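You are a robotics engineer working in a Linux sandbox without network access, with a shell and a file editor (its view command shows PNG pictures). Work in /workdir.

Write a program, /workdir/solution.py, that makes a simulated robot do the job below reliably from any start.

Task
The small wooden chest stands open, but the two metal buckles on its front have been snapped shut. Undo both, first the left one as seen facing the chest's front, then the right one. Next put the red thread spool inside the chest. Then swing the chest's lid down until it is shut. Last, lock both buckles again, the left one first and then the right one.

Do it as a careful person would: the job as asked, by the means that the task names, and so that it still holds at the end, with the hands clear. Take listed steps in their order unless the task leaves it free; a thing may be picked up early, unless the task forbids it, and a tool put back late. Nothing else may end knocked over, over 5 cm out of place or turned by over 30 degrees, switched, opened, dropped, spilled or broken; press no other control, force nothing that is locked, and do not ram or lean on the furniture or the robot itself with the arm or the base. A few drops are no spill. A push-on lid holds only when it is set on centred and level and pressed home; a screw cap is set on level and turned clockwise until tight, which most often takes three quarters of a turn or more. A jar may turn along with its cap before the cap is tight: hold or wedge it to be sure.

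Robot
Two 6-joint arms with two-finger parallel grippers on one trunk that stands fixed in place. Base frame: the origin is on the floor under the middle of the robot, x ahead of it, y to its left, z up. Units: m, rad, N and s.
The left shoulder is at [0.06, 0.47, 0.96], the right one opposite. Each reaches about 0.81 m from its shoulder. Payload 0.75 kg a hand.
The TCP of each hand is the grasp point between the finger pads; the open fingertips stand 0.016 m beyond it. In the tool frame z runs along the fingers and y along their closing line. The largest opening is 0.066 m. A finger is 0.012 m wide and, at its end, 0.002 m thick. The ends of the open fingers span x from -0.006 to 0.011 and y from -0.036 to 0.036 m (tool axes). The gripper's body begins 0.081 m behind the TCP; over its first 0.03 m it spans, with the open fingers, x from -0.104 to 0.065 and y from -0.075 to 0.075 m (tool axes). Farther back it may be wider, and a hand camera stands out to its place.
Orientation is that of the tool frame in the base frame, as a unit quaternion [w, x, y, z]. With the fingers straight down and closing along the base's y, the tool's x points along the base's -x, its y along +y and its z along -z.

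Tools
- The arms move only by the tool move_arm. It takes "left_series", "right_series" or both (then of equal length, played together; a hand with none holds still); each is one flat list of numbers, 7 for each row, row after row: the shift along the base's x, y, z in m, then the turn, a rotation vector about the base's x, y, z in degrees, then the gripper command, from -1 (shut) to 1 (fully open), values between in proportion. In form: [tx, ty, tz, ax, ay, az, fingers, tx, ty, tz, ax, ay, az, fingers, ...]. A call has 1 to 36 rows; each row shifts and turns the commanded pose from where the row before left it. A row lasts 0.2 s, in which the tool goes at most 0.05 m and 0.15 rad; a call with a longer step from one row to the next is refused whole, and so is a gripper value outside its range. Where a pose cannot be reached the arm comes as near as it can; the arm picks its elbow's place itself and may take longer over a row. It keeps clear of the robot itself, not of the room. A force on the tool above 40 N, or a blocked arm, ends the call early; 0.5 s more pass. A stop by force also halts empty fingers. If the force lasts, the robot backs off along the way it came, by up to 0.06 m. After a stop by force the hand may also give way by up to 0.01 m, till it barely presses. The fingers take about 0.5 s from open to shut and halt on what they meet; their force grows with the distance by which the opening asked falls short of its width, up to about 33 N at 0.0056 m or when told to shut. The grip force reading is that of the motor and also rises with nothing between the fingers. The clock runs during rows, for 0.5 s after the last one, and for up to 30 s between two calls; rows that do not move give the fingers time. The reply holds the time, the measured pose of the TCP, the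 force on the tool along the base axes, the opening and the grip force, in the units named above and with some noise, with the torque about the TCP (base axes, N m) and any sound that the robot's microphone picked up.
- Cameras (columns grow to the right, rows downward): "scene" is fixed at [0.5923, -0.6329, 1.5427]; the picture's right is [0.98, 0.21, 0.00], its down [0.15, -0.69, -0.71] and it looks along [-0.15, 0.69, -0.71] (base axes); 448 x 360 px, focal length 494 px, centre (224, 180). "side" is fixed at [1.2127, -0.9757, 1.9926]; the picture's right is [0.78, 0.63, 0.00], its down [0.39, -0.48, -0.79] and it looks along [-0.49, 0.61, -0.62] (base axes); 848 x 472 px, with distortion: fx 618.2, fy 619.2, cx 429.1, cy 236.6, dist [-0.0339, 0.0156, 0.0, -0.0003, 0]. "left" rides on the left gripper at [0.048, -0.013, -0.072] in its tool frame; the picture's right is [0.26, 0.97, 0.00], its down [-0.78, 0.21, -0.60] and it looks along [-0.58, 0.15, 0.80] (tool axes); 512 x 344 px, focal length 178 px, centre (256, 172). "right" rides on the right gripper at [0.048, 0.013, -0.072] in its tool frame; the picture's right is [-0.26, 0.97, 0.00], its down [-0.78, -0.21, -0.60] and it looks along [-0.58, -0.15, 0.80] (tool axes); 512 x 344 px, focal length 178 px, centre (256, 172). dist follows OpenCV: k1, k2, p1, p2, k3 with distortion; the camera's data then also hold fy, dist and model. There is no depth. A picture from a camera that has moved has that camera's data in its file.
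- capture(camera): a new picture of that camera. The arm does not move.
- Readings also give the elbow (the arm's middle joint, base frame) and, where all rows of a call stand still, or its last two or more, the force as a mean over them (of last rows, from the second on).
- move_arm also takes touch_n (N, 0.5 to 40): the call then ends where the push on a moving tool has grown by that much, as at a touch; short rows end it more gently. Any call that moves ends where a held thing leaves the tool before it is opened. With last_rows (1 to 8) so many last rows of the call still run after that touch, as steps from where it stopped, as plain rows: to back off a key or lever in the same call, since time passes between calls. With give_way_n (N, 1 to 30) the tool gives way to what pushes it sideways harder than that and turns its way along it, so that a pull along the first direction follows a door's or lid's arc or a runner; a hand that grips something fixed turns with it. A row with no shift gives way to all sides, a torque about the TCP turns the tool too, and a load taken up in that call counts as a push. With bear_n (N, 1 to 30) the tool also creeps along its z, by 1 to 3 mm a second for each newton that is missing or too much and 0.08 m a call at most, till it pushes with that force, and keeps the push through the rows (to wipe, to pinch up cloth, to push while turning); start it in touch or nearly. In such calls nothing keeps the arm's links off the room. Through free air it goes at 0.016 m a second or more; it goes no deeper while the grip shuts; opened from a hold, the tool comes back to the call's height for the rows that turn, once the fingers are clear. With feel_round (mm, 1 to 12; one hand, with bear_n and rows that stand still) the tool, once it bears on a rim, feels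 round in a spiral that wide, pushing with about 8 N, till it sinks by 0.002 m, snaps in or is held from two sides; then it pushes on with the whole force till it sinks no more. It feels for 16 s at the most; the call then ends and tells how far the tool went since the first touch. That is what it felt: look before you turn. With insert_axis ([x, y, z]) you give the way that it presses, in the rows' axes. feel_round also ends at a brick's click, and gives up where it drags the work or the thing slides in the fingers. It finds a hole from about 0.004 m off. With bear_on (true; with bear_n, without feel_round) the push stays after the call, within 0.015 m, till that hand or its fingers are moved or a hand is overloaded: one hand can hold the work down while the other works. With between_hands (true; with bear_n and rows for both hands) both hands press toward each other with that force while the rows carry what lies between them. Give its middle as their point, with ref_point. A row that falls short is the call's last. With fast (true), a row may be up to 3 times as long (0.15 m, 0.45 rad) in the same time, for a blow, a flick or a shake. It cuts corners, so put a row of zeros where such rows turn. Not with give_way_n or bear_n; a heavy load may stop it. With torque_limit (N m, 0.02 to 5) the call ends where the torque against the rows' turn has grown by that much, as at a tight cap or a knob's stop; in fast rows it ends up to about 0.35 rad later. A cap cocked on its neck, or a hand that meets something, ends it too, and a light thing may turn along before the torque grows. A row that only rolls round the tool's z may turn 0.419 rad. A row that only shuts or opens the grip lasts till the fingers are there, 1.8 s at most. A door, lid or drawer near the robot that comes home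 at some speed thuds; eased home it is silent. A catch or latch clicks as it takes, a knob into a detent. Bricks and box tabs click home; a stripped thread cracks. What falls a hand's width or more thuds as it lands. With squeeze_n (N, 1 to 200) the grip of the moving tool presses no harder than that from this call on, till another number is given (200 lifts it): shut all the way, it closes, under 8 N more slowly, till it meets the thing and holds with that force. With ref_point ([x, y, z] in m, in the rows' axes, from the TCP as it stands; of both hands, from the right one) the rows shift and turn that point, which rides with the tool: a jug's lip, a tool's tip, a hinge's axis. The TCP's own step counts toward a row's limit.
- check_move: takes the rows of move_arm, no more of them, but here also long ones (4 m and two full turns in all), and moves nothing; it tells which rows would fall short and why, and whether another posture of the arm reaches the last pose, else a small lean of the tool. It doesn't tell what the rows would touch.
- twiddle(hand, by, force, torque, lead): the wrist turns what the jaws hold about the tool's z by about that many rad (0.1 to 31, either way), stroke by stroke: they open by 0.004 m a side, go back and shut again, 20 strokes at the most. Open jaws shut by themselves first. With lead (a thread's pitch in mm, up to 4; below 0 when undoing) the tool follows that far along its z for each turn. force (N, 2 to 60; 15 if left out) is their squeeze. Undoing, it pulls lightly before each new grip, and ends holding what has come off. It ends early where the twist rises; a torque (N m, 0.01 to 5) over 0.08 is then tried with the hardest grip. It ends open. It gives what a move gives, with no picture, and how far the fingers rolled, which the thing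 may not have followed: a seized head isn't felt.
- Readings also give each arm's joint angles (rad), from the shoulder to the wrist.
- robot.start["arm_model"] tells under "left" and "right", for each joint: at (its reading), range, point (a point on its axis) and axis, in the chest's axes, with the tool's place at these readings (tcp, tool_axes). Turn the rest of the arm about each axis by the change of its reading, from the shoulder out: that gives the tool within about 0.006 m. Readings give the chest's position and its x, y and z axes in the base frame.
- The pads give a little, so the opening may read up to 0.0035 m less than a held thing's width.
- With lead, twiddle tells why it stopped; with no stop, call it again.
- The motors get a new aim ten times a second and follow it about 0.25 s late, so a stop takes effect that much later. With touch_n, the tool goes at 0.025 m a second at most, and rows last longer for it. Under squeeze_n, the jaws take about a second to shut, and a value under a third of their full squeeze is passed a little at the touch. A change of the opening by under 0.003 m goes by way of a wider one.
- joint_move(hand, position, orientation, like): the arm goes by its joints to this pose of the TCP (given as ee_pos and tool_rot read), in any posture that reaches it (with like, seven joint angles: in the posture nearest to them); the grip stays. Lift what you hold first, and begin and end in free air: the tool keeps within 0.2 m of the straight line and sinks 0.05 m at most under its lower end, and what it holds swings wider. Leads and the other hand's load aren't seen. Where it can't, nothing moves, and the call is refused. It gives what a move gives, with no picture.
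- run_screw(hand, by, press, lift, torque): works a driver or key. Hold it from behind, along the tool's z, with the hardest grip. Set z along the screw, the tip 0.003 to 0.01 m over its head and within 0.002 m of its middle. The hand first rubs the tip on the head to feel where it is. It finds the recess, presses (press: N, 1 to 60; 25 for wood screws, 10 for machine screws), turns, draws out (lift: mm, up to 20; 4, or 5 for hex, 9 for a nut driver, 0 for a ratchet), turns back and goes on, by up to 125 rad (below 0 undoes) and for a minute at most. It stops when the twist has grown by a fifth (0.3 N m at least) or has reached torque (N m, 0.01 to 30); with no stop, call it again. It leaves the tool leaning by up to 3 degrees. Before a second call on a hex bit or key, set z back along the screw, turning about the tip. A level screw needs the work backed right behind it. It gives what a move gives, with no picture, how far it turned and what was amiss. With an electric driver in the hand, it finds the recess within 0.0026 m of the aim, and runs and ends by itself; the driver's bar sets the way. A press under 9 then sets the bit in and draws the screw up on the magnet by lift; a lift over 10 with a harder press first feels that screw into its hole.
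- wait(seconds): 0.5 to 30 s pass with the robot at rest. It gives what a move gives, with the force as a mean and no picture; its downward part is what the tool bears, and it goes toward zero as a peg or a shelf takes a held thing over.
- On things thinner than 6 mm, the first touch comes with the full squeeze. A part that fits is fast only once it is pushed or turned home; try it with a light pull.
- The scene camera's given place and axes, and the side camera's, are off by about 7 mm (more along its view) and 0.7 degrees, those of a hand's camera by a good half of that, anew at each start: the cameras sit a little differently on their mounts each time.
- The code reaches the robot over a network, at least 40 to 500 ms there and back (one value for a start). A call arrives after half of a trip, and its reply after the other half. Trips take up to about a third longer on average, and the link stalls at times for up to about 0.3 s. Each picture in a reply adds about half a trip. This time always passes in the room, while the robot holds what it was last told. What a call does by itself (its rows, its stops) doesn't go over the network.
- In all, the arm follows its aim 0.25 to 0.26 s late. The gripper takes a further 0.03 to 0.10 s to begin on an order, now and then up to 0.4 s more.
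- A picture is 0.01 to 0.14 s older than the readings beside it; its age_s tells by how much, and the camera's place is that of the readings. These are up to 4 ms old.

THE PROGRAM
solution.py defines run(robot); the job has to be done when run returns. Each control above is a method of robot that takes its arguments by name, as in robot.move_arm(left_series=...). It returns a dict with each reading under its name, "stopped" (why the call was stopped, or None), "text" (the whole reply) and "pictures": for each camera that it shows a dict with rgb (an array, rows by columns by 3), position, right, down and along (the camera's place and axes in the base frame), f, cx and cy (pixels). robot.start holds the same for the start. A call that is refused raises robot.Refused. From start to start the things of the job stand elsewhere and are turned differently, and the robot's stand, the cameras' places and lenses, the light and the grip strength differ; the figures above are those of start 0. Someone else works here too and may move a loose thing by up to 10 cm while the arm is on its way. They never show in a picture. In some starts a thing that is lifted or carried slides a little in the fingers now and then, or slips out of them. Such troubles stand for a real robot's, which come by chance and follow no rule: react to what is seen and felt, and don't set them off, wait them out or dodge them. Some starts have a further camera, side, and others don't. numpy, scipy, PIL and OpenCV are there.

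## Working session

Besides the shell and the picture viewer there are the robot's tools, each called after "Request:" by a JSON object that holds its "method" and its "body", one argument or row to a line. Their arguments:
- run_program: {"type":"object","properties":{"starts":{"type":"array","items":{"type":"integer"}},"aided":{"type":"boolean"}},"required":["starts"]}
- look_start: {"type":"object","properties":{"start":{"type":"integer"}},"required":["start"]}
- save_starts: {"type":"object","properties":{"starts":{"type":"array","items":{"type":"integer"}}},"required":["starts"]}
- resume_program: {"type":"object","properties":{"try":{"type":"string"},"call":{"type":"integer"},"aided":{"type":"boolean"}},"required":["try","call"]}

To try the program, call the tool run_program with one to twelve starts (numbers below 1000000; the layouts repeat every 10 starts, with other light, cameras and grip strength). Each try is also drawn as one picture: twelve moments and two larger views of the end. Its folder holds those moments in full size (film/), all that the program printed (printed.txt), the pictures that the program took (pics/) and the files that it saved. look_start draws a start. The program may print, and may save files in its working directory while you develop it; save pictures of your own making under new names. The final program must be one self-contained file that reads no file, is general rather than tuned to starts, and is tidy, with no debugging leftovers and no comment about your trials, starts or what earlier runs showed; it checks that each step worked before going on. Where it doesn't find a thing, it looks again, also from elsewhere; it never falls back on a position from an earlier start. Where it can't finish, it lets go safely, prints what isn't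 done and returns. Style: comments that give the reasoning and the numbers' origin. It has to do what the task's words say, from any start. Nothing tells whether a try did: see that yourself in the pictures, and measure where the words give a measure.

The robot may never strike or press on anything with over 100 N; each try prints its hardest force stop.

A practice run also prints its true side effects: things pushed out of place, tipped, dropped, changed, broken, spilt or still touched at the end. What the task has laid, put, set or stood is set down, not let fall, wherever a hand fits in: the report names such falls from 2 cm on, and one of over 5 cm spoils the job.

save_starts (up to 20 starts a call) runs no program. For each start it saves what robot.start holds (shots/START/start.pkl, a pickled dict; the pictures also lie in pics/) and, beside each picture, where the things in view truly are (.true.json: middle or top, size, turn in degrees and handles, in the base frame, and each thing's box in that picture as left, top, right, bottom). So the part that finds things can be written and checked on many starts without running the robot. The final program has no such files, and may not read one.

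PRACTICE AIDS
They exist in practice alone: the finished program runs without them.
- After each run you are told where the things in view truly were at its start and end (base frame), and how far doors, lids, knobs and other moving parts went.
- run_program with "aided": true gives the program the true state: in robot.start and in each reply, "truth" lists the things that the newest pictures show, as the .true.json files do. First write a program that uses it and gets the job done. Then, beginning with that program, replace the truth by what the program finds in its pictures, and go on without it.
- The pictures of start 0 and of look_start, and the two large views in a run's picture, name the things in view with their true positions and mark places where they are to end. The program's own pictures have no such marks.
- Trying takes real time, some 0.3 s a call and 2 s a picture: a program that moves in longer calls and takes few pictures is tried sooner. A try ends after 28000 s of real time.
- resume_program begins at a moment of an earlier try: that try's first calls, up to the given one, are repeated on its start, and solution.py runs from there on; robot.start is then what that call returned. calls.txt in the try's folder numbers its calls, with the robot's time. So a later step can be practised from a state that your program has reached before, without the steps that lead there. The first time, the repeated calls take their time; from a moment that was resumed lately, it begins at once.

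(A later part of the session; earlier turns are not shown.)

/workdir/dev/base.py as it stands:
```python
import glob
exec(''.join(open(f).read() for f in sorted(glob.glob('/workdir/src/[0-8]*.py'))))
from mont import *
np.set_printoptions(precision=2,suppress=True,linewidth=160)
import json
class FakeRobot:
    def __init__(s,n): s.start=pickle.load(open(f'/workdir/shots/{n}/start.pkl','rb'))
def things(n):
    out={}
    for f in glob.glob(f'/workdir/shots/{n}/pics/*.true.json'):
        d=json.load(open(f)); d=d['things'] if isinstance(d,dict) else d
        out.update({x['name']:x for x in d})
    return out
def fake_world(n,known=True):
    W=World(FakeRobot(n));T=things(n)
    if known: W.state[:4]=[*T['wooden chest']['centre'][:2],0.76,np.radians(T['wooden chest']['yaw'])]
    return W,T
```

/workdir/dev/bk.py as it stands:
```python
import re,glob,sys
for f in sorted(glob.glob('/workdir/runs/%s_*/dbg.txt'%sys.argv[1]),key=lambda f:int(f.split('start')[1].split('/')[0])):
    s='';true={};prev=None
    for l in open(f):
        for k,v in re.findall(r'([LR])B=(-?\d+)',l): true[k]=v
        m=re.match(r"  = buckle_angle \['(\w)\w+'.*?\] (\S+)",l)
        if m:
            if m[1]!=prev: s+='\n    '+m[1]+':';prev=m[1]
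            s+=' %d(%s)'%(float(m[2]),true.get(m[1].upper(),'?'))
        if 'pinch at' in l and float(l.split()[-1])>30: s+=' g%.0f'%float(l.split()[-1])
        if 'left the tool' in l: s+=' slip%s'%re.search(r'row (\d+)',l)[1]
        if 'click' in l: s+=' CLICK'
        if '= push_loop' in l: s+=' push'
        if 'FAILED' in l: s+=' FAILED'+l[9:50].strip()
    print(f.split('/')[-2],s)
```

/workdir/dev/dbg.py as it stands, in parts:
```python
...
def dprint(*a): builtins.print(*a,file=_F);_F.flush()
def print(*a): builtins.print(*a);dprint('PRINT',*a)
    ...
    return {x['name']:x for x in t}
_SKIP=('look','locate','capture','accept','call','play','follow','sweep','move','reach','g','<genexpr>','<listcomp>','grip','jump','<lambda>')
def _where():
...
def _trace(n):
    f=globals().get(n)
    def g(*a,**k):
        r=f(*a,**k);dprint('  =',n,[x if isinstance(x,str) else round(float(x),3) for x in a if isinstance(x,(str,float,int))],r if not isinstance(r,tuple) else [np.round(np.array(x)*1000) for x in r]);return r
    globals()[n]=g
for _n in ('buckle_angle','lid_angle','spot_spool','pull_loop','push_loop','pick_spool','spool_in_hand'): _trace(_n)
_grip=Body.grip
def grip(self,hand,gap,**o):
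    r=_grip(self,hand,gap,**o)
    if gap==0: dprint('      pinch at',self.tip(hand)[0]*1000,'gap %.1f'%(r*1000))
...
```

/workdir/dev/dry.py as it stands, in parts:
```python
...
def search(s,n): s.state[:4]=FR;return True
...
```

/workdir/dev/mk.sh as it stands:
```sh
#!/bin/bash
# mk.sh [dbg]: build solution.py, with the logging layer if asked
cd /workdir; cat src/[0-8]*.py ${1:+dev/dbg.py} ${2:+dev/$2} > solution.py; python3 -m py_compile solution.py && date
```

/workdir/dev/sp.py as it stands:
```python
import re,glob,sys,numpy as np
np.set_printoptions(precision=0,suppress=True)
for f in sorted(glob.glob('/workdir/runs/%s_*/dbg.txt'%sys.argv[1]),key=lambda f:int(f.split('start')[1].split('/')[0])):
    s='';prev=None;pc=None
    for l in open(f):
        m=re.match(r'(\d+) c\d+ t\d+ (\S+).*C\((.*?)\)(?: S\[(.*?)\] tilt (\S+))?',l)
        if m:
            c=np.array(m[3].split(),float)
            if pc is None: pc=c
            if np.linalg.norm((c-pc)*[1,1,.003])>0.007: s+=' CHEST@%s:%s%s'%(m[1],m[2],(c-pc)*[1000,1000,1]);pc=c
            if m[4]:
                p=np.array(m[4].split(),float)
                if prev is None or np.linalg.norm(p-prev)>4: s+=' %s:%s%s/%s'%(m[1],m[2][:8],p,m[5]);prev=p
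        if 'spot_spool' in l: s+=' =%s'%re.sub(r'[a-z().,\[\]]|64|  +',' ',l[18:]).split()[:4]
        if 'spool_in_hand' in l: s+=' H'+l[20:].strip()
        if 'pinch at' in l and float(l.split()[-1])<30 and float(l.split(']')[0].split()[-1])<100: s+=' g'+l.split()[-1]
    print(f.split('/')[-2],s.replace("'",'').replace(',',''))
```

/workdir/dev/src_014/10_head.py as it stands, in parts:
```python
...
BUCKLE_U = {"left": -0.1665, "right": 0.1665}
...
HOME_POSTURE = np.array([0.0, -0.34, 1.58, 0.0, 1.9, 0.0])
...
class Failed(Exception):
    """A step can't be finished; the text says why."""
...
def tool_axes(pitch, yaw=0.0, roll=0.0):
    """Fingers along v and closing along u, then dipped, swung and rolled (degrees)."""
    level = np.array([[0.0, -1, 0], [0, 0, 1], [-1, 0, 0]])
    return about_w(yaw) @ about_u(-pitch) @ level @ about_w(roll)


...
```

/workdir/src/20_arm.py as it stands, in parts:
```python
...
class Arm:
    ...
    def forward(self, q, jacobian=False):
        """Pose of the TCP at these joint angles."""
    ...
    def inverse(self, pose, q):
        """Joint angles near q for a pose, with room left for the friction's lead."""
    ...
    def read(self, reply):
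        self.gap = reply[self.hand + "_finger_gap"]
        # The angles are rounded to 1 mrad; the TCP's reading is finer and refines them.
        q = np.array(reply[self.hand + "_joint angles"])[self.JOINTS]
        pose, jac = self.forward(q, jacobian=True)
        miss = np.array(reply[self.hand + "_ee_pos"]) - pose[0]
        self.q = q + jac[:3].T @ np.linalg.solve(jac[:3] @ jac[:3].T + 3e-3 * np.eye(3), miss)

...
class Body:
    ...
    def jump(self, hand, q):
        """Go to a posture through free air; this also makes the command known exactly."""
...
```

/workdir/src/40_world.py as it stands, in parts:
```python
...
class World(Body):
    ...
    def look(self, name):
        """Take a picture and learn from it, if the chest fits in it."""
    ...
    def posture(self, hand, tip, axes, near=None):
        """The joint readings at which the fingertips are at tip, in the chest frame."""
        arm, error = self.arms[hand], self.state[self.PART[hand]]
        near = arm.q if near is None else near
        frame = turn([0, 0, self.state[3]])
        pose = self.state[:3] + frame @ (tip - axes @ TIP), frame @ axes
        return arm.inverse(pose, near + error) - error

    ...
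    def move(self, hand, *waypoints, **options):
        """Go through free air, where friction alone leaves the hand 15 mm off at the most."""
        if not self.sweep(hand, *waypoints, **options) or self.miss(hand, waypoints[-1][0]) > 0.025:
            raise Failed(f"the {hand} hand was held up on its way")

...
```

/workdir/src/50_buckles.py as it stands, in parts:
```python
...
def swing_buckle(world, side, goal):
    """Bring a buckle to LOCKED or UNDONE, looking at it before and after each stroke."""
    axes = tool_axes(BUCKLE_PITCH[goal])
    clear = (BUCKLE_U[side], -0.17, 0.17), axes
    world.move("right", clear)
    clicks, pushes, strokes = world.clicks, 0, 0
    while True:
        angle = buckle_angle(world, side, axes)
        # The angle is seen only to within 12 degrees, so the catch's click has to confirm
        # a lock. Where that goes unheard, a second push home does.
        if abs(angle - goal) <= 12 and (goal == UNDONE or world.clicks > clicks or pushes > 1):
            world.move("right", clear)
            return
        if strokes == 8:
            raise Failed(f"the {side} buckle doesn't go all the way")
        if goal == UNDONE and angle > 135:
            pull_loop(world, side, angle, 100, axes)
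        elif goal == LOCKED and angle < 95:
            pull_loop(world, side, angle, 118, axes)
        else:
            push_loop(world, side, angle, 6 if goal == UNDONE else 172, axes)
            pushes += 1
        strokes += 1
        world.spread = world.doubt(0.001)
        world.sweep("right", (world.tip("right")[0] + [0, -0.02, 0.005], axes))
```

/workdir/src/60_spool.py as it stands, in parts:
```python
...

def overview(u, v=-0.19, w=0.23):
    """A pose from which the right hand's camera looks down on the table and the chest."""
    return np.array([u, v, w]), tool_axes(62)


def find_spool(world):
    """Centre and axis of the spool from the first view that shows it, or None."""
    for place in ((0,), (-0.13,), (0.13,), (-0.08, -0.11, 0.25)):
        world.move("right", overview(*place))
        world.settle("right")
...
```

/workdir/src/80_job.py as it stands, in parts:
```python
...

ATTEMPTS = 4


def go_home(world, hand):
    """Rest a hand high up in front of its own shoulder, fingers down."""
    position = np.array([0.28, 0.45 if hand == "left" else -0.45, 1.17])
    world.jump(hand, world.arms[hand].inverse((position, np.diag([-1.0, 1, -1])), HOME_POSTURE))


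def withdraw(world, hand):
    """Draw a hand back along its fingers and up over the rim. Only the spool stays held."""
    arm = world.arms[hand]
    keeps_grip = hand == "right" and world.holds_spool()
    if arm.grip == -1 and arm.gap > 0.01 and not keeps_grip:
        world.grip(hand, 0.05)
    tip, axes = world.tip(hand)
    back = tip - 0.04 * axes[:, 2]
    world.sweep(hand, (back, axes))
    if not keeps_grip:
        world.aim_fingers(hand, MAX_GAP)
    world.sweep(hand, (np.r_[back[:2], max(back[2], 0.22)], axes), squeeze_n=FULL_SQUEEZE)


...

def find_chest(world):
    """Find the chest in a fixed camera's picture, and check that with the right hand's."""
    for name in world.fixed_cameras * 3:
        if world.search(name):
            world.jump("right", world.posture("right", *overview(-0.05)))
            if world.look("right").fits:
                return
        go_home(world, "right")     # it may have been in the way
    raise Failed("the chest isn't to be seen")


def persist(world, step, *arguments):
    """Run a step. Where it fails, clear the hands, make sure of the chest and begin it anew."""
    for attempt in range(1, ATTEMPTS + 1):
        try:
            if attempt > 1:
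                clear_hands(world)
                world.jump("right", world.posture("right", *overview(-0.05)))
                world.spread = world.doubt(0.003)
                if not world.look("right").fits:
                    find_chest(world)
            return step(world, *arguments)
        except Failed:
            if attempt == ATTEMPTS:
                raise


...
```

```bash
cd /workdir; export OMP_NUM_THREADS=1
python3 - <<'E'
def sub(f,a,b):
    s=open(f).read(); assert s.count(a)>=1,(f,a,s.count(a)); open(f,'w').write(s.replace(a,b))
f='src/50_buckles.py'
sub(f,'''    clear = (BUCKLE_U[side], -0.17, 0.17), axes
''','')
sub(f,'world.move("right", clear)','world.move("right", overview(BUCKLE_U[side]))')
ov='''def overview(u, v=-0.19, w=0.23):
    """A pose from which the right hand's camera looks down on the table and the chest."""
    return np.array([u, v, w]), tool_axes(62)


'''
sub('src/60_spool.py',ov,'')
s=open('src/40_world.py').read()
s+='''def overview(u, v=-0.19, w=0.23):
    """A pose from which the right hand's camera looks down on the table and the chest.

    Its steep dip also keeps the wrist bent, so the hand can travel freely along u.
    """
    return np.array([u, v, w]), tool_axes(62)


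'''
open('src/40_world.py','w').write(s)
s=open('dev/dbg.py').read()
s=s.replace("'pick_spool','spool_in_hand'): _trace(_n)","""): _trace(_n)
_sih=spool_in_hand
def spool_in_hand(world):
    h=world.held.copy();_sih(world);dprint('  = spool_in_hand slide %.0f'%(np.linalg.norm(world.held[0]-h[0])*1000))""")
s=s.replace("'grip','jump','<lambda>')","'grip','jump','<lambda>','settle')")
open('dev/dbg.py','w').write(s)
E
cd dev; python3 dry.py | sed 's/| l:take_lid.*//'; cat > s2.py <<'E'
from base import *
import time
for n in range(0,20,2):
    W,T=fake_world(n,False);R=W.robot
    W.call=lambda c,camera:dict(pictures=R.start['pictures'])
    fs=[];acc=W.accept
    W.accept=lambda n,p,f:(fs.append(f[0]),acc(n,p,f))[1]
    ok=W.search('right');c=T['wooden chest']
    print(n,ok,'%.2f'%fs[0],(W.state[:2]-c['centre'][:2])*1000,np.degrees(W.state[3])-c['yaw'],W.arms['right'].forward(W.arms['right'].q)[0])
E
python3 s2.py; cd ..; dev/mk.sh dbg
```

```text
The job is done.
0 169s r:swing_buckle e1.46 w0.21 l0.49 | r:stow_spool e1.34 w0.21 l0.58 
The job is done.
1 168s r:swing_buckle e1.21 w0.21 l0.37 | r:stow_spool e1.00 w0.36 l0.41 
The job is done.
2 168s r:swing_buckle e1.22 w0.22 l0.38 | r:stow_spool e1.00 w0.27 l0.41 
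The job is done.
3 169s r:swing_buckle e1.19 w0.21 l0.36 | r:stow_spool e1.08 w0.29 l0.45 
The job is done.
4 169s r:swing_buckle e1.21 w0.21 l0.37 | r:stow_spool e1.00 w0.31 l0.41 
The job is done.
8 168s r:swing_buckle e1.44 w0.20 l0.48 | r:stow_spool e1.43 w0.14 l0.55 
0 True 0.81 [ 2.52 -0.41] 0.5750877937279739 [ 0.26 -0.13  1.18]
2 True 0.84 [ 17.14 -26.39] -3.744436408044919 [ 0.26 -0.13  1.19]
4 False 0.21 [-601.   -7.] 45.0 [ 0.3  -0.47  1.16]
6 True 0.72 [ 21.09 -42.26] -5.665063874980575 [ 0.26 -0.13  1.18]
8 True 0.86 [-15.3   15.98] 3.897139572684601 [ 0.27 -0.12  1.18]
10 True 0.78 [  9.5  -17.15] -1.4496965053770126 [ 0.3  -0.19  1.18]
12 True 0.71 [ 13.87 -21.08] -3.2923227810706166 [ 0.26 -0.13  1.19]
14 True 0.72 [-15.1   14.86] 4.763967393345922 [ 0.27 -0.12  1.19]
16 True 0.82 [ 22.67 -46.53] -6.886900407224402 [ 0.25 -0.14  1.18]
18 False 0.24 [-495.  -42.] 45.0 [ 0.3  -0.47  1.16]
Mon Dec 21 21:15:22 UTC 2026
```

```bash
cd /workdir; export OMP_NUM_THREADS=1
python3 - <<'E'
def sub(f,a,b):
    s=open(f).read(); assert s.count(a)>=1,(f,a,s.count(a)); open(f,'w').write(s.replace(a,b))
f='src/80_job.py'
s=open(f).read()
a=s.index('ATTEMPTS = 4');b=s.index('def withdraw')
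s=s[:a]+'''ATTEMPTS = 4
# High in front of the trunk: each hand by its shoulder, or where it has the table in view.
HOME = {"left": (0.28, 0.45, 1.17), "right": (0.28, -0.45, 1.17)}
LOOKOUT = (0.26, -0.13, 1.18)


def park(world, hand, position=None):
    """Take a hand to a place in the base frame, fingers down."""
    pose = np.array(position or HOME[hand]), np.diag([-1.0, 1, -1])
    world.jump(hand, world.arms[hand].inverse(pose, HOME_POSTURE))


'''+s[b:]
a=s.index('def find_chest');b=s.index('def persist')
s=s[:a]+'''def find_chest(world):
    """Search each camera's picture for the chest, and check a find from close by."""
    for name in (world.fixed_cameras + ["right"]) * 2:
        if name == "right":
            park(world, "right", LOOKOUT)
        if world.search(name):
            world.jump("right", world.posture("right", *overview(-0.05)))
            if world.look("right").fits:
                return
        park(world, "right")        # it may have been in the way
    raise Failed("the chest isn't to be seen")


'''+s[b:]
s=s.replace('go_home(','park(')
open(f,'w').write(s)
E
dev/mk.sh dbg; cd dev; python3 dry.py | cut -c1-50 | head -4
```

```text
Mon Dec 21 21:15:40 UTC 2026
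The job is done.
0 169s r:swing_buckle e1.46 w0.21 l0.49 | r:stow_s
The job is done.
1 168s r:swing_buckle e1.21 w0.21 l0.37 | r:stow_s
```

Request:
{"method": "run_program", "body": {
  "starts": [4,8,9,12,2],
  "aided": true
}}

```text
start 4: the program ran to its end; ended at 269 s after 195 calls; force stops 0; side effects: none; picture: runs/016_start4/film.png
truly, at the start (base frame, m): left chest buckle middle [0.417, 0.059, 0.842], turned to 170.0 degrees (shut 170.0, open 0.0); right chest buckle middle [0.652, -0.177, 0.842], turned to 170.0 degrees (shut 170.0, open 0.0); thread spool middle [0.472, -0.042, 0.781], turned 163.0 degrees; wooden chest middle [0.601, 0.007, 0.833], turned -45.0 degrees; chest lid middle [0.685, 0.091, 0.992], turned to 95.0 degrees (shut 0.0, open 95.0); sponge middle [0.495, 0.58, 1.029]; water jug middle [0.382, 0.75, 1.085], turned 155.0 degrees; left lid strap middle [0.555, 0.19, 1.039], turned to 88.0 degrees (shut 0.0, open -100.0); top right pine drawer middle [0.56, 0.628, 0.872], slid to 0.0 (shut 0.0, open 0.3)
truly, at the end (base frame, m): left chest buckle middle [0.416, 0.062, 0.842], turned to 170.0 degrees (shut 170.0, open 0.0); right chest buckle middle [0.645, -0.18, 0.842], turned to 170.0 degrees (shut 170.0, open 0.0); thread spool middle [0.634, -0.08, 0.893], turned -179.0 degrees; wooden chest middle [0.598, 0.005, 0.833], turned -47.0 degrees; chest lid middle [0.599, 0.006, 0.932], turned to -0.0 degrees (shut 0.0, open 95.0); right lid strap middle [0.647, -0.178, 0.861], turned to 0.6 degrees (shut 0.0, open -100.0); notions box lid middle [0.673, -0.072, 0.863], turned -47.0 degrees; sponge middle [0.495, 0.58, 1.029]; right chest handle middle [0.721, -0.161, 0.829], turned to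 -50.0 degrees (shut -50.0, open 78.0); water jug middle [0.382, 0.75, 1.085], turned 155.0 degrees; notions box middle [0.581, 0.024, 0.793], turned -47.0 degrees; left lid strap middle [0.418, 0.064, 0.861], turned to 0.4 degrees (shut 0.0, open -100.0); top right pine drawer middle [0.56, 0.628, 0.872], slid to 0.0 (shut 0.0, open 0.3)
truly, parts that move: left chest buckle turns from 170 (shut) to 0 (open) degrees: 170 at the start, 3.4 to 170 on the way, 170 at the end; right chest buckle turns from 170 (shut) to 0 (open) degrees: 170 at the start, 3.6 to 170 on the way, 170 at the end; chest lid turns from 0 (shut) to 95 (open) degrees: 95 at the start, -0 to 95 on the way, -0 at the end; left lid strap turns from 0 (shut) to -100 (open) degrees: 88 at the start, -43.9 to 88.9 on the way, 0.4 at the end; top right pine drawer slides from 0 (shut) to 300 (open) mm: 0 at the start, 0 to 0 on the way, 0 at the end; left chest handle turns from -50 (shut) to 78 (open) degrees: -0.2 at the start, -1.7 to -0.2 on the way, -1.7 at the end; right chest handle turns from -50 (shut) to 78 (open) degrees: -50 at the start, -50 to -50 on the way, -50 at the end; right lid strap turns from 0 (shut) to -100 (open) degrees: 88 at the start, -42.1 to 88.8 on the way, 0.6 at the end
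The job is done.

start 8: the program ran to its end; ended at 341 s after 238 calls; force stops 0; side effects: none; picture: runs/016_start8/film.png
truly, at the start (base frame, m): left chest buckle middle [0.311, 0.094, 0.842], turned to 170.0 degrees (shut 170.0, open 0.0); right chest buckle middle [0.546, -0.141, 0.842], turned to 170.0 degrees (shut 170.0, open 0.0); thread spool middle [0.38, -0.025, 0.781], turned -173.0 degrees; wooden chest middle [0.495, 0.042, 0.833], turned -45.0 degrees; chest lid middle [0.579, 0.127, 0.992], turned to 95.0 degrees (shut 0.0, open 95.0); left lid strap middle [0.449, 0.225, 1.039], turned to 88.0 degrees (shut 0.0, open -100.0); left chest handle middle [0.32, 0.18, 0.845], turned to -0.2 degrees (shut -50.0, open 78.0); notions box lid middle [0.571, -0.033, 0.863], turned -45.0 degrees
truly, at the end (base frame, m): left chest buckle middle [0.314, 0.09, 0.842], turned to 170.0 degrees (shut 170.0, open 0.0); right chest buckle middle [0.55, -0.144, 0.842], turned to 170.0 degrees (shut 170.0, open 0.0); thread spool middle [0.537, -0.043, 0.893], turned -162.0 degrees; wooden chest middle [0.498, 0.039, 0.833], turned -45.0 degrees; chest lid middle [0.498, 0.039, 0.932], turned to -0.0 degrees (shut 0.0, open 95.0); right lid strap middle [0.553, -0.142, 0.861], turned to 0.6 degrees (shut 0.0, open -100.0); sponge middle [0.389, 0.615, 1.029]; notions box lid middle [0.574, -0.036, 0.863], turned -45.0 degrees; right chest handle middle [0.626, -0.124, 0.829], turned to -50.0 degrees (shut -50.0, open 78.0); water jug middle [0.275, 0.785, 1.085], turned 155.0 degrees; notions box middle [0.48, 0.057, 0.793], turned -45.0 degrees; top right pine drawer middle [0.454, 0.663, 0.872], slid to 0.0 (shut 0.0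, open 0.3); left lid strap middle [0.316, 0.092, 0.861], turned to 0.5 degrees (shut 0.0, open -100.0); left chest handle middle [0.323, 0.176, 0.844], turned to -2.0 degrees (shut -50.0, open 78.0)
truly, parts that move: left chest buckle turns from 170 (shut) to 0 (open) degrees: 170 at the start, 0.2 to 170 on the way, 170 at the end; right chest buckle turns from 170 (shut) to 0 (open) degrees: 170 at the start, 1.4 to 170 on the way, 170 at the end; chest lid turns from 0 (shut) to 95 (open) degrees: 95 at the start, -0 to 95 on the way, -0 at the end; left lid strap turns from 0 (shut) to -100 (open) degrees: 88 at the start, -31.8 to 88.4 on the way, 0.5 at the end; left chest handle turns from -50 (shut) to 78 (open) degrees: -0.2 at the start, -2 to -0.2 on the way, -2 at the end; top right pine drawer slides from 0 (shut) to 300 (open) mm: 0 at the start, 0 to 0 on the way, 0 at the end; right chest handle turns from -50 (shut) to 78 (open) degrees: -50 at the start, -50 to -50 on the way, -50 at the end; right lid strap turns from 0 (shut) to -100 (open) degrees: 88 at the start, -42 to 88.4 on the way, 0.6 at the end
The job is done.

start 9: the program ran to its end; ended at 342 s after 228 calls; force stops 0; side effects: none; picture: runs/016_start9/film.png
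truly, at the start (base frame, m): left chest buckle middle [0.382, 0.023, 0.842], turned to 170.0 degrees (shut 170.0, open 0.0); right chest buckle middle [0.617, -0.212, 0.842], turned to 170.0 degrees (shut 170.0, open 0.0); thread spool middle [0.419, -0.071, 0.781], turned 122.0 degrees; wooden chest middle [0.565, -0.028, 0.833], turned -45.0 degrees; chest lid middle [0.65, 0.056, 0.992], turned to 95.0 degrees (shut 0.0, open 95.0); sponge middle [0.459, 0.545, 1.029]; water jug middle [0.346, 0.714, 1.085], turned 155.0 degrees; top right pine drawer middle [0.525, 0.592, 0.872], slid to 0.0 (shut 0.0, open 0.3); left lid strap middle [0.52, 0.154, 1.039], turned to 88.0 degrees (shut 0.0, open -100.0); kettle switch middle [0.227, 0.881, 1.051], turned to 0.0 degrees (shut 0.0, open 14.0); spray bottle trigger middle [0.582, 0.801, 1.238], turned to -0.0 degrees (shut 0.0, open 20.0); spray bottle middle [0.615, 0.785, 1.148], turned -25.0 degrees
truly, at the end (base frame, m): left chest buckle middle [0.381, 0.026, 0.842], turned to 170.0 degrees (shut 170.0, open 0.0); right chest buckle middle [0.611, -0.215, 0.842], turned to 169.9 degrees (shut 170.0, open 0.0); thread spool middle [0.604, -0.113, 0.893], turned 130.0 degrees; wooden chest middle [0.564, -0.03, 0.833], turned -46.0 degrees; chest lid middle [0.564, -0.03, 0.932], turned to -0.0 degrees (shut 0.0, open 95.0); right lid strap middle [0.613, -0.213, 0.861], turned to -0.0 degrees (shut 0.0, open -100.0); sponge middle [0.459, 0.545, 1.029]; notions box lid middle [0.638, -0.107, 0.863], turned -46.0 degrees; water jug middle [0.346, 0.714, 1.085], turned 155.0 degrees; right chest handle middle [0.687, -0.196, 0.829], turned to -50.0 degrees (shut -50.0, open 78.0); notions box middle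 [0.546, -0.011, 0.793], turned -46.0 degrees; left lid strap middle [0.383, 0.027, 0.861], turned to -0.0 degrees (shut 0.0, open -100.0); top right pine drawer middle [0.525, 0.592, 0.872], slid to 0.0 (shut 0.0, open 0.3); kettle switch middle [0.227, 0.881, 1.051], turned to 0.0 degrees (shut 0.0, open 14.0)
truly, parts that move: left chest buckle turns from 170 (shut) to 0 (open) degrees: 170 at the start, 0 to 170 on the way, 170 at the end; right chest buckle turns from 170 (shut) to 0 (open) degrees: 170 at the start, 5.5 to 170 on the way, 169.9 at the end; chest lid turns from 0 (shut) to 95 (open) degrees: 95 at the start, -0 to 95 on the way, -0 at the end; top right pine drawer slides from 0 (shut) to 300 (open) mm: 0 at the start, 0 to 0 on the way, 0 at the end; left lid strap turns from 0 (shut) to -100 (open) degrees: 88 at the start, -25.4 to 88.5 on the way, -0 at the end; kettle switch turns from 0 (shut) to 14 (open) degrees: 0 at the start, 0 to 0 on the way, 0 at the end; spray bottle trigger turns from 0 (shut) to 20 (open) degrees: -0 at the start, -0 to -0 on the way, -0 at the end; left chest handle turns from -50 (shut) to 78 (open) degrees: -0.2 at the start, -2 to -0.2 on the way, -2 at the end
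The job is done.

start 12: the program ran to its end; ended at 225 s after 122 calls; force stops 0; side effects: none; picture: runs/016_start12/film.png
truly, at the start (base frame, m): left chest buckle middle [0.415, 0.063, 0.842], turned to 170.0 degrees (shut 170.0, open 0.0); right chest buckle middle [0.651, -0.172, 0.842], turned to 170.0 degrees (shut 170.0, open 0.0); thread spool middle [0.519, -0.078, 0.781], turned -67.0 degrees; wooden chest middle [0.598, 0.012, 0.833], turned -45.0 degrees; chest lid middle [0.683, 0.096, 0.992], turned to 95.0 degrees (shut 0.0, open 95.0); sponge middle [0.46, 0.544, 1.029]; water jug middle [0.346, 0.714, 1.085], turned 155.0 degrees; top right pine drawer middle [0.525, 0.592, 0.872], slid to 0.0 (shut 0.0, open 0.3); left lid strap middle [0.552, 0.194, 1.039], turned to 88.0 degrees (shut 0.0, open -100.0); spray bottle trigger middle [0.582, 0.8, 1.238], turned to -0.0 degrees (shut 0.0, open 20.0); spray bottle middle [0.615, 0.785, 1.148], turned -25.0 degrees
truly, at the end (base frame, m): left chest buckle middle [0.418, 0.064, 0.81], turned to 0.7 degrees (shut 170.0, open 0.0); right chest buckle middle [0.653, -0.171, 0.81], turned to 0.9 degrees (shut 170.0, open 0.0); thread spool middle [0.639, -0.072, 0.893], turned -77.0 degrees; wooden chest middle [0.6, 0.011, 0.833], turned -45.0 degrees; chest lid middle [0.6, 0.011, 0.932], turned to -0.0 degrees (shut 0.0, open 95.0); sponge middle [0.46, 0.544, 1.029]; left lid strap middle [0.417, 0.064, 0.861], turned to -0.4 degrees (shut 0.0, open -100.0); water jug middle [0.346, 0.714, 1.085], turned 155.0 degrees; left chest handle middle [0.425, 0.149, 0.844], turned to -1.6 degrees (shut -50.0, open 78.0); top right pine drawer middle [0.525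, 0.592, 0.872], slid to 0.0 (shut 0.0, open 0.3); notions box middle [0.582, 0.029, 0.793], turned -45.0 degrees; right lid strap middle [0.65, -0.173, 0.861], turned to -5.2 degrees (shut 0.0, open -100.0); notions box lid middle [0.676, -0.064, 0.863], turned -45.0 degrees
truly, parts that move: left chest buckle turns from 170 (shut) to 0 (open) degrees: 170 at the start, -0 to 170 on the way, 0.7 at the end; right chest buckle turns from 170 (shut) to 0 (open) degrees: 170 at the start, 0.7 to 170 on the way, 0.9 at the end; chest lid turns from 0 (shut) to 95 (open) degrees: 95 at the start, -0 to 95 on the way, -0 at the end; top right pine drawer slides from 0 (shut) to 300 (open) mm: 0 at the start, 0 to 0 on the way, 0 at the end; left lid strap turns from 0 (shut) to -100 (open) degrees: 88 at the start, -32.9 to 88.6 on the way, -0.4 at the end; spray bottle trigger turns from 0 (shut) to 20 (open) degrees: -0 at the start, -0 to -0 on the way, -0 at the end; left chest handle turns from -50 (shut) to 78 (open) degrees: -0.2 at the start, -1.6 to -0.2 on the way, -1.6 at the end; right chest handle turns from -50 (shut) to 78 (open) degrees: -50 at the start, -50 to -50 on the way, -50 at the end
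Stopped: the left arm can't reach [0.3 0.5 1.2].
Not done: lock the left buckle, lock the right buckle.

start 2: the program ran to its end; ended at 282 s after 167 calls; force stops 0; side effects: none; picture: runs/016_start2/film.png
truly, at the start (base frame, m): left chest buckle middle [0.415, 0.063, 0.842], turned to 170.0 degrees (shut 170.0, open 0.0); right chest buckle middle [0.651, -0.172, 0.842], turned to 170.0 degrees (shut 170.0, open 0.0); thread spool middle [0.519, -0.078, 0.781], turned -67.0 degrees; wooden chest middle [0.598, 0.012, 0.833], turned -45.0 degrees; chest lid middle [0.683, 0.097, 0.992], turned to 95.0 degrees (shut 0.0, open 95.0); sponge middle [0.459, 0.545, 1.029]; water jug middle [0.346, 0.714, 1.085], turned 155.0 degrees; top right pine drawer middle [0.525, 0.592, 0.872], slid to 0.0 (shut 0.0, open 0.3); left lid strap middle [0.552, 0.195, 1.039], turned to 88.0 degrees (shut 0.0, open -100.0); kettle switch middle [0.227, 0.881, 1.051], turned to 0.0 degrees (shut 0.0, open 14.0); spray bottle trigger middle [0.582, 0.801, 1.238], turned to -0.0 degrees (shut 0.0, open 20.0); spray bottle middle [0.615, 0.785, 1.148], turned -25.0 degrees
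truly, at the end (base frame, m): left chest buckle middle [0.416, 0.064, 0.842], turned to 170.0 degrees (shut 170.0, open 0.0); right chest buckle middle [0.651, -0.172, 0.842], turned to 169.9 degrees (shut 170.0, open 0.0); thread spool middle [0.638, -0.071, 0.893], turned -77.0 degrees; wooden chest middle [0.599, 0.012, 0.833], turned -45.0 degrees; chest lid middle [0.6, 0.012, 0.932], turned to -0.0 degrees (shut 0.0, open 95.0); right lid strap middle [0.653, -0.17, 0.861], turned to 0.3 degrees (shut 0.0, open -100.0); sponge middle [0.459, 0.545, 1.029]; notions box lid middle [0.676, -0.063, 0.863], turned -45.0 degrees; right chest handle middle [0.726, -0.152, 0.829], turned to -50.0 degrees (shut -50.0, open 78.0); water jug middle [0.346, 0.714, 1.085], turned 155.0 degrees; notions box middle [0.582, 0.03, 0.793], turned -45.0 degrees; left lid strap middle [0.418, 0.066, 0.861], turned to 0.4 degrees (shut 0.0, open -100.0); top right pine drawer middle [0.525, 0.592, 0.872], slid to 0.0 (shut 0.0, open 0.3); kettle switch middle [0.227, 0.881, 1.051], turned to 0.0 degrees (shut 0.0, open 14.0)
truly, parts that move: left chest buckle turns from 170 (shut) to 0 (open) degrees: 170 at the start, 1.1 to 170 on the way, 170 at the end; right chest buckle turns from 170 (shut) to 0 (open) degrees: 170 at the start, 3.3 to 170 on the way, 169.9 at the end; chest lid turns from 0 (shut) to 95 (open) degrees: 95 at the start, -0 to 95 on the way, -0 at the end; top right pine drawer slides from 0 (shut) to 300 (open) mm: 0 at the start, 0 to 0 on the way, 0 at the end; left lid strap turns from 0 (shut) to -100 (open) degrees: 88 at the start, -28.1 to 88.4 on the way, 0.4 at the end; kettle switch turns from 0 (shut) to 14 (open) degrees: 0 at the start,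 0 to 0 on the way, 0 at the end; spray bottle trigger turns from 0 (shut) to 20 (open) degrees: -0 at the start, -0 to -0 on the way, -0 at the end; left chest handle turns from -50 (shut) to 78 (open) degrees: -0.2 at the start, -1.7 to -0.2 on the way, -1.7 at the end
Stopped: the left arm can't reach [0.3 0.5 1.2].
The job is done.
```

```bash
cd /workdir; python3 dev/bk.py 016; python3 dev/sp.py 016; grep -h -E 'FAILED|thud|!!' runs/016_*/dbg.txt | cut -c1-200; tail -42 runs/016_start12/dbg.txt | cut -c1-210
```

```text
016_start2 
    l: 169(170) g37 101(101) push 3(4)
    r: 170(170) g37 102(102) push 3(3)
    l: 8(4) g37 112(114) CLICK push 170(170)
    r: 7(3) g38 118(117) CLICK push 173(170) FAILEDthe left arm can't reach [0.3 0.5 1.2] [
016_start4 
    l: 168(170) g37 slip6 113(114) push 5(3)
    r: 168(170) g38 105(107) push 7(4)
    l: 8(3) g37 119(121) CLICK push 166(170)
    r: 17(4) g37 slip8 4(46) g34 FAILEDthe right buckle can't be made out ['run 135(134) CLICK push 172(170)
016_start8 
    l: 168(170) g38 98(98) push 2(3)
    r: 171(170) g37 101(101) push 1(1) FAILEDthe right strap can't be gripped ['run',
    l: 8(3) g37 113(117) CLICK push 163(170)
    r: -2(1) g37 119(119) CLICK push 157(170) push 157(170) push 159(170)
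016_start9 
    l: 167(170) g37 101(103) push 9(6)
    r: 168(170) g38 100(102) push 9(7)
    l: 23(6) 3(0) g38 120(122) CLICK push 168(170)
    r: 18(6) g38 slip7 2(40) g34 FAILEDthe right buckle can't be made out ['run FAILEDthe right buckle can't be made out ['run FAILEDthe right buckle can't be made out ['run 131(134) CLICK push 161(170)
016_start12 
    l: 168(170) g37 100(102) push 3(1)
    r: 169(170) g38 103(104) push 3(1) FAILEDthe right hand's camera doesn't show the FAILEDthe left arm can't reach [0.3 0.5 1.2] [ FAILEDthe left arm can't reach [0.3 0.5 1.2] [ FAILEDthe left arm can't reach [0.3 0.5 1.2] [ FAILEDthe left arm can't reach [0.3 0.5 1.2] [
016_start2  0:search[   8. -120.   21.]/0 =[909 0 7 -121] =[916 0 6 -117] g23.8 20:spool_in[ 86. -32. 185.]/0 H_hand right tip [ 84.3 -23.1 193.1] gap 23.8 | L=95 LB=4 LLS=88 RB=3 RLS=88 C(0.599 0.012 -45) S[ 85.6 -31.8 185. ] tilt 0 Hide 0 21:find_spo[ 86. -32. 133.]/0 =[870 0 91 -21]
016_start4  0:search[ -57. -126.   21.]/0 =[868 0 -56 -126] =[913 0 -52 -123] g23.2 20:spool_in[ 83. -30. 185.]/1 Hhand right tip [ 84.8 -20.9 195.7] gap 23.2 | L=95 LB=3 LLS=89 RB=4 RLS=89 C(0.600 0.006 -45) S[ 82.7 -30.4 185. ] tilt 1 Hide 0 21:find_spo[ 86. -32. 133.]/0 =[842 0 92 -23] CHEST@45:buckle_angle[-3. -2. -2.]
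016_start8  0:search[ -34. -129.   21.]/0 =[921 0 -33 -130] =[921 0 -30 -126] g23.5 20:spool_in[ 87. -32. 182.]/1 Hhand right tip [ 86.9 -20.5 193.8] gap 23.5 | L=95 LB=3 LLS=88 RB=1 RLS=88 C(0.495 0.042 -45) S[ 87.  -31.8 182. ] tilt 1 Hide 0 21:find_spo[ 86. -30. 133.]/0 =[919 0 91 -22]
016_start9  0:search[ -73. -134.   21.]/0 =[897 0 -75 -136] =[932 0 -72 -132] g23.8 20:spool_in[ 81. -29. 184.]/0 H_hand right tip [ 84.3 -21.2 194.3] gap 23.8 | L=95 LB=6 LLS=88 RB=7 RLS=88 C(0.565 -0.028 -45) S[ 81.3 -29.  184. ] tilt 0 Hide 0 21:find_spo[ 89. -28. 133.]/0 =[929 0 93 -21] g13.7
016_start12  0:search[   8. -120.   21.]/0 =[857 0 8 -121] =[879 0 6 -117] g23.8 20:spool_in[ 87. -30. 185.]/1 H_hand right tip [ 85.2 -23.1 193.5] gap 23.8 | L=95 LB=1 LLS=88 RB=1 RLS=88 C(0.598 0.012 -45) S[ 87.  -30.4 185. ] tilt 1 Hide 0 21:find_spo[ 87. -30. 133.]/0 =[873 0 92 -21]
   FAILED the right hand's camera doesn't show the chest where it was ['persist', 'swing_buckle', 'g', 'buckle_angle', 'locate']
   FAILED the left arm can't reach [0.3 0.5 1.2] ['withdraw', 'sweep', 'postures', 'posture', 'inverse']
   FAILED the left arm can't reach [0.3 0.5 1.2] ['withdraw', 'sweep', 'postures', 'posture', 'inverse']
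   FAILED the left arm can't reach [0.3 0.5 1.2] ['withdraw', 'sweep', 'postures', 'posture', 'inverse']
   FAILED the left arm can't reach [0.3 0.5 1.2] ['withdraw', 'sweep', 'postures', 'posture', 'inverse']
   ! 102 move_arm lower_lid t 179.6 ['heard: thud']
   FAILED the left arm can't reach [0.3 0.5 1.2] ['withdraw', 'sweep', 'postures', 'posture', 'inverse']
   ! 103 move_arm lower_lid t 153.9 ['heard: thud']
   FAILED the right buckle can't be made out ['run', 'persist', 'swing_buckle', 'g', 'buckle_angle']
   FAILED the right strap can't be gripped ['run', 'run', 'persist', 'shut_lid', 'take_right_strap']
   ! 102 move_arm lower_lid t 168.6 ['heard: thud']
   FAILED the right buckle can't be made out ['run', 'persist', 'swing_buckle', 'g', 'buckle_angle']
   FAILED the right buckle can't be made out ['run', 'persist', 'swing_buckle', 'g', 'buckle_angle']
   FAILED the right buckle can't be made out ['run', 'persist', 'swing_buckle', 'g', 'buckle_angle']
   > c94 take_left_strap l to [-209.3   57.5  200.2] miss [ 0.9 -1.3  0.5] | dq [-44 -74 145 -33 -74  -8] err [ 5 -3 -2  3  8 -2] lag [ 2 38 -4  4  6  4] F [10 -6 -9] gap 50.2
   > c95 take_left_strap l to [-210.   -15.5  195.9] miss [ 1.  -0.7  3.5] | dq [ 249 -210  -18  184  587  635] err [ 2 -5 -4  0  1 -4] lag [-3 38 15  4 -3 -4] F [  0   1 -11] gap 0.0
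   > c96 take_left_strap l to [-166.   -15.5  195.9] miss [0.7 1.1 0.4] | dq [  14  118 -161    8   52    8] err [-3  2 -3 -5 -1  5] lag [-3  2 15 -4 -3 -4] F [-8  9  2] gap 0.0
   > c97 take_left_strap l to [-166.   -73.5  220.9] miss [-0.6  1.3  1.1] | dq [ 178  -61  -20  458   87 -367] err [-3 -4  3 -4 -2  4] lag [-3 38 15 -4 -3  4] F [  0   0 -12] gap 0.0
   > c98 lower_lid r to [165.3 -96.5 173.6] miss [-2.1  0.4 -7.4] | dq [ -18  -76  254  133 -157 -172] err [ 2 14 -7  0 10 20] lag [ 2 49 -5 -4  6  4] F [26 11 -4] gap 24.1
   > c98 lower_lid l to [-166.   -98.3  185.1] miss [-1.6  1.2 -4.1] | dq [  77   95   22  109 -125  -64] err [ -5   2   5 -13   7  13] lag [-3  2 -4 -4  6  4] F [0 3 6] gap 0.0
   > c99 lower_lid r to [ 163.9 -105.5  129.1] miss [-1.6 -0.9 -3.6] | dq [  -6    9  122  144 -118 -189] err [ 1  3  3  1  3 20] lag [ 2  6 -5 -4  6  4] F [6 4 5] gap 25.1
   > c99 lower_lid l to [-166.  -106.   144.3] miss [-1.3 -1.  -2.6] | dq [  27  109   13  -13 -134   37] err [ 2  2  3 -1  1 -4] lag [-3  2 -4  4  6 -4] F [ 2 -3  7] gap 0.0
   > c100 lower_lid r to [ 163.3 -106.1  106.1] miss [-0.8 -0.8 -2.2] | dq [   0   29   21   77  -44 -106] err [-1  2  4 10  2 10] lag [ 2  6 -5 -4  6  4] F [7 3 4] gap 25.0
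   > c100 lower_lid l to [-166. -106.  125.] miss [-1.9  1.6 -3.1] | dq [ -2  53   1 -22 -58  32] err [-3  0  5 -1  8 -2] lag [ 2  2 -4  4  6 -4] F [0 0 6] gap 0.0
   > c101 lower_lid l to [-215. -106.  125.] miss [-1.2  0.7  1.3] | dq [  32  -93  181   13 -101   19] err [-1 -8  4  3  7  0] lag [-3 38 -4 -4  6 -4] F [  7  -8 -10] gap 0.0
   > c102 lower_lid r to [ 162.4 -103.8   79.8] miss [1.1 4.  9.1] | dq [   4   47   -1   75  -40 -100] err [  1  -6 -12   2   1  27] lag [-3  6 14 -4  6  4] F [-16  -5   8] gap 24.6
   > c104 withdraw r to [ 163.4 -129.7  115. ] miss [-0.7  0.7 -3.4] | dq [ -25 -129  144   46    8  -64] err [  2   7   1  12  -6 -16] lag [ 2 49 -5 -4 -3  4] F [18  8 -6] gap 50.5
   > c105 withdraw r to [ 163.4 -129.7  220. ] miss [ 0.7 -0.7 -1.6] | dq [  -2 -140 -145 -352  210  404] err [ 1 -1  7 -7 -9  6] lag [ 2 49 14  4 -3 -4] F [ -1  -1 -10] gap 66.0
   > c106 withdraw l to [-255.  -105.3  141.1] miss [0.5 0.1 2.4] | dq [  30 -123  132   39  -13  -17] err [-1 -6 -1 -1  4  1] lag [-3 38 -4 -4  6  4] F [ 8 -7 -8] gap 0.0
   > c107 withdraw l to [-255.  -105.3  220. ] miss [ 1.  -0.6  4.4] | dq [   1 -258  -69  213  302 -252] err [ -4  -6  -3 -28   1  18] lag [-3 38 15 -4 -3  4] F [ -1  -2 -11] gap 65.9
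   > c109 lid_angle r to [ 100. -220.  220.] miss [1.3 1.5 2.8] | dq [  48 -335  505  103 -144 -134] err [-1  0 -5  3 -3 -7] lag [-3 49 -5 -4  6  4] F [17  6  0] gap 66.0
29 c110 t202 lid_angle right tip [ 101.3 -218.5  222.8] gap 66.0 | L=-0 LB=1 LLS=-0 RB=1 RLS=-5 C(0.600 0.011 -45) S[ 86.3 -31.1 133. ] tilt 0
      fit 0.67 [-8.2  3.8 -2. ]
30 c111 t202 lid_angle scene | L=-0 LB=1 LLS=-0 RB=1 RLS=-5 C(0.600 0.011 -45) S[ 86.3 -31.1 133. ] tilt 0
      fit 0.55 [0. 0. 0.]
  = lid_angle [] 0.0
   > c112 swing_buckle r to [-166.5 -190.   230. ] miss [ 0.5  0.8 -0.3] | dq [ 650  141 -391 -803  481 1176] err [-1  3 -3 -2  1 -5] lag [-3  6 14  4 -3 -4] F [ -9 -18  -5] gap 66.0
   > c113 buckle_angle r to [-166.5 -138.   135. ] miss [-1.   1.8  0.1] | dq [   11   132   353 -1297  -768  1298] err [  1   5  -9  19   1 -12] lag [-3  6 -5  4  6 -4] F [1 2 2] gap 66.0
31 c114 t214 buckle_angle right tip [-167.5 -136.2  135.1] gap 66.0 | L=-0 LB=1 LLS=-0 RB=1 RLS=-5 C(0.600 0.011 -45) S[ 86.3 -31.1 133. ] tilt 0
      fit 0.59 [0. 0. 0.]
   FAILED the right hand's camera doesn't show the chest where it was ['persist', 'swing_buckle', 'g', 'buckle_angle', 'locate']
   > c115 withdraw r to [-167.5 -168.2  159.2] miss [-1.   2.5  2.4] | dq [  18 -129  115   64   17  -55] err [  1   2 -11  18   1 -13] lag [-3 49 -5 -4 -3  4] F [ 9 13 -6] gap 66.0
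   > c116 withdraw r to [-167.5 -168.2  220. ] miss [-1.6 -0.8  2.5] | dq [  -1 -102  -74  609  100 -631] err [  5  -5   1 -12   5  14] lag [-3 49 14 -4 -3  4] F [ 0 -1 -9] gap 66.0
   FAILED the left arm can't reach [0.3 0.5 1.2] ['withdraw', 'sweep', 'postures', 'posture', 'inverse']
   > c117 withdraw r to [-169.1 -201.1  246.4] miss [0.1 0.5 1.9] | dq [  22 -124   81   44   46  -37] err [ -1  -3   3 -14  -9  16] lag [-3 49 -5 -4 -3  4] F [ 8 14 -2] gap 66.0
   > c118 withdraw r to [-169.1 -201.1  246.4] miss [-0.5  0.2 -0.4] | dq [  1   3  -3  14   9 -16] err [  2   1   4 -21  -6  24] lag [-3  6 14 -4 -3  4] F [ -5 -14  -2] gap 66.0
   FAILED the left arm can't reach [0.3 0.5 1.2] ['withdraw', 'sweep', 'postures', 'posture', 'inverse']
   > c119 withdraw r to [-169.5 -233.   269.8] miss [-1.1 -0.8  2.5] | dq [  27 -123   65   51   61  -45] err [  4  -6   3 -15  -2  21] lag [-3 49 -5 -4 -3  4] F [ 7 15  0] gap 66.0
   > c120 withdraw r to [-169.5 -233.   269.8] miss [-0.3 -1.  -0.9] | dq [ -4   6  -3  15   2 -21] err [  4  -1   3 -11   3  16] lag [ 2  6 14 -4 -3  4] F [ -7 -12  -1] gap 66.0
   FAILED the left arm can't reach [0.3 0.5 1.2] ['withdraw', 'sweep', 'postures', 'posture', 'inverse']
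   > c121 withdraw r to [-170.  -266.1  292.7] miss [-1.1 -0.4  5.4] | dq [  33 -121   48   47   78  -41] err [  5  -8  -3 -11   3  16] lag [-3 49 -5 -4 -3  4] F [ 6 14  1] gap 66.0
   > c122 withdraw r to [-170.  -266.1  292.7] miss [-1.2 -0.4 -0.3] | dq [ -5   8   3  11  -3 -16] err [ 3  0  2 -4 -3  6] lag [ 2  6 -5 -4  6  4] F [ 0 -2  4] gap 66.0
   FAILED the left arm can't reach [0.3 0.5 1.2] ['withdraw', 'sweep', 'postures', 'posture', 'inverse']
PRINT Stopped: the left arm can't reach [0.3 0.5 1.2].
PRINT Not done: lock the left buckle, lock the right buckle.
cpu 37
```

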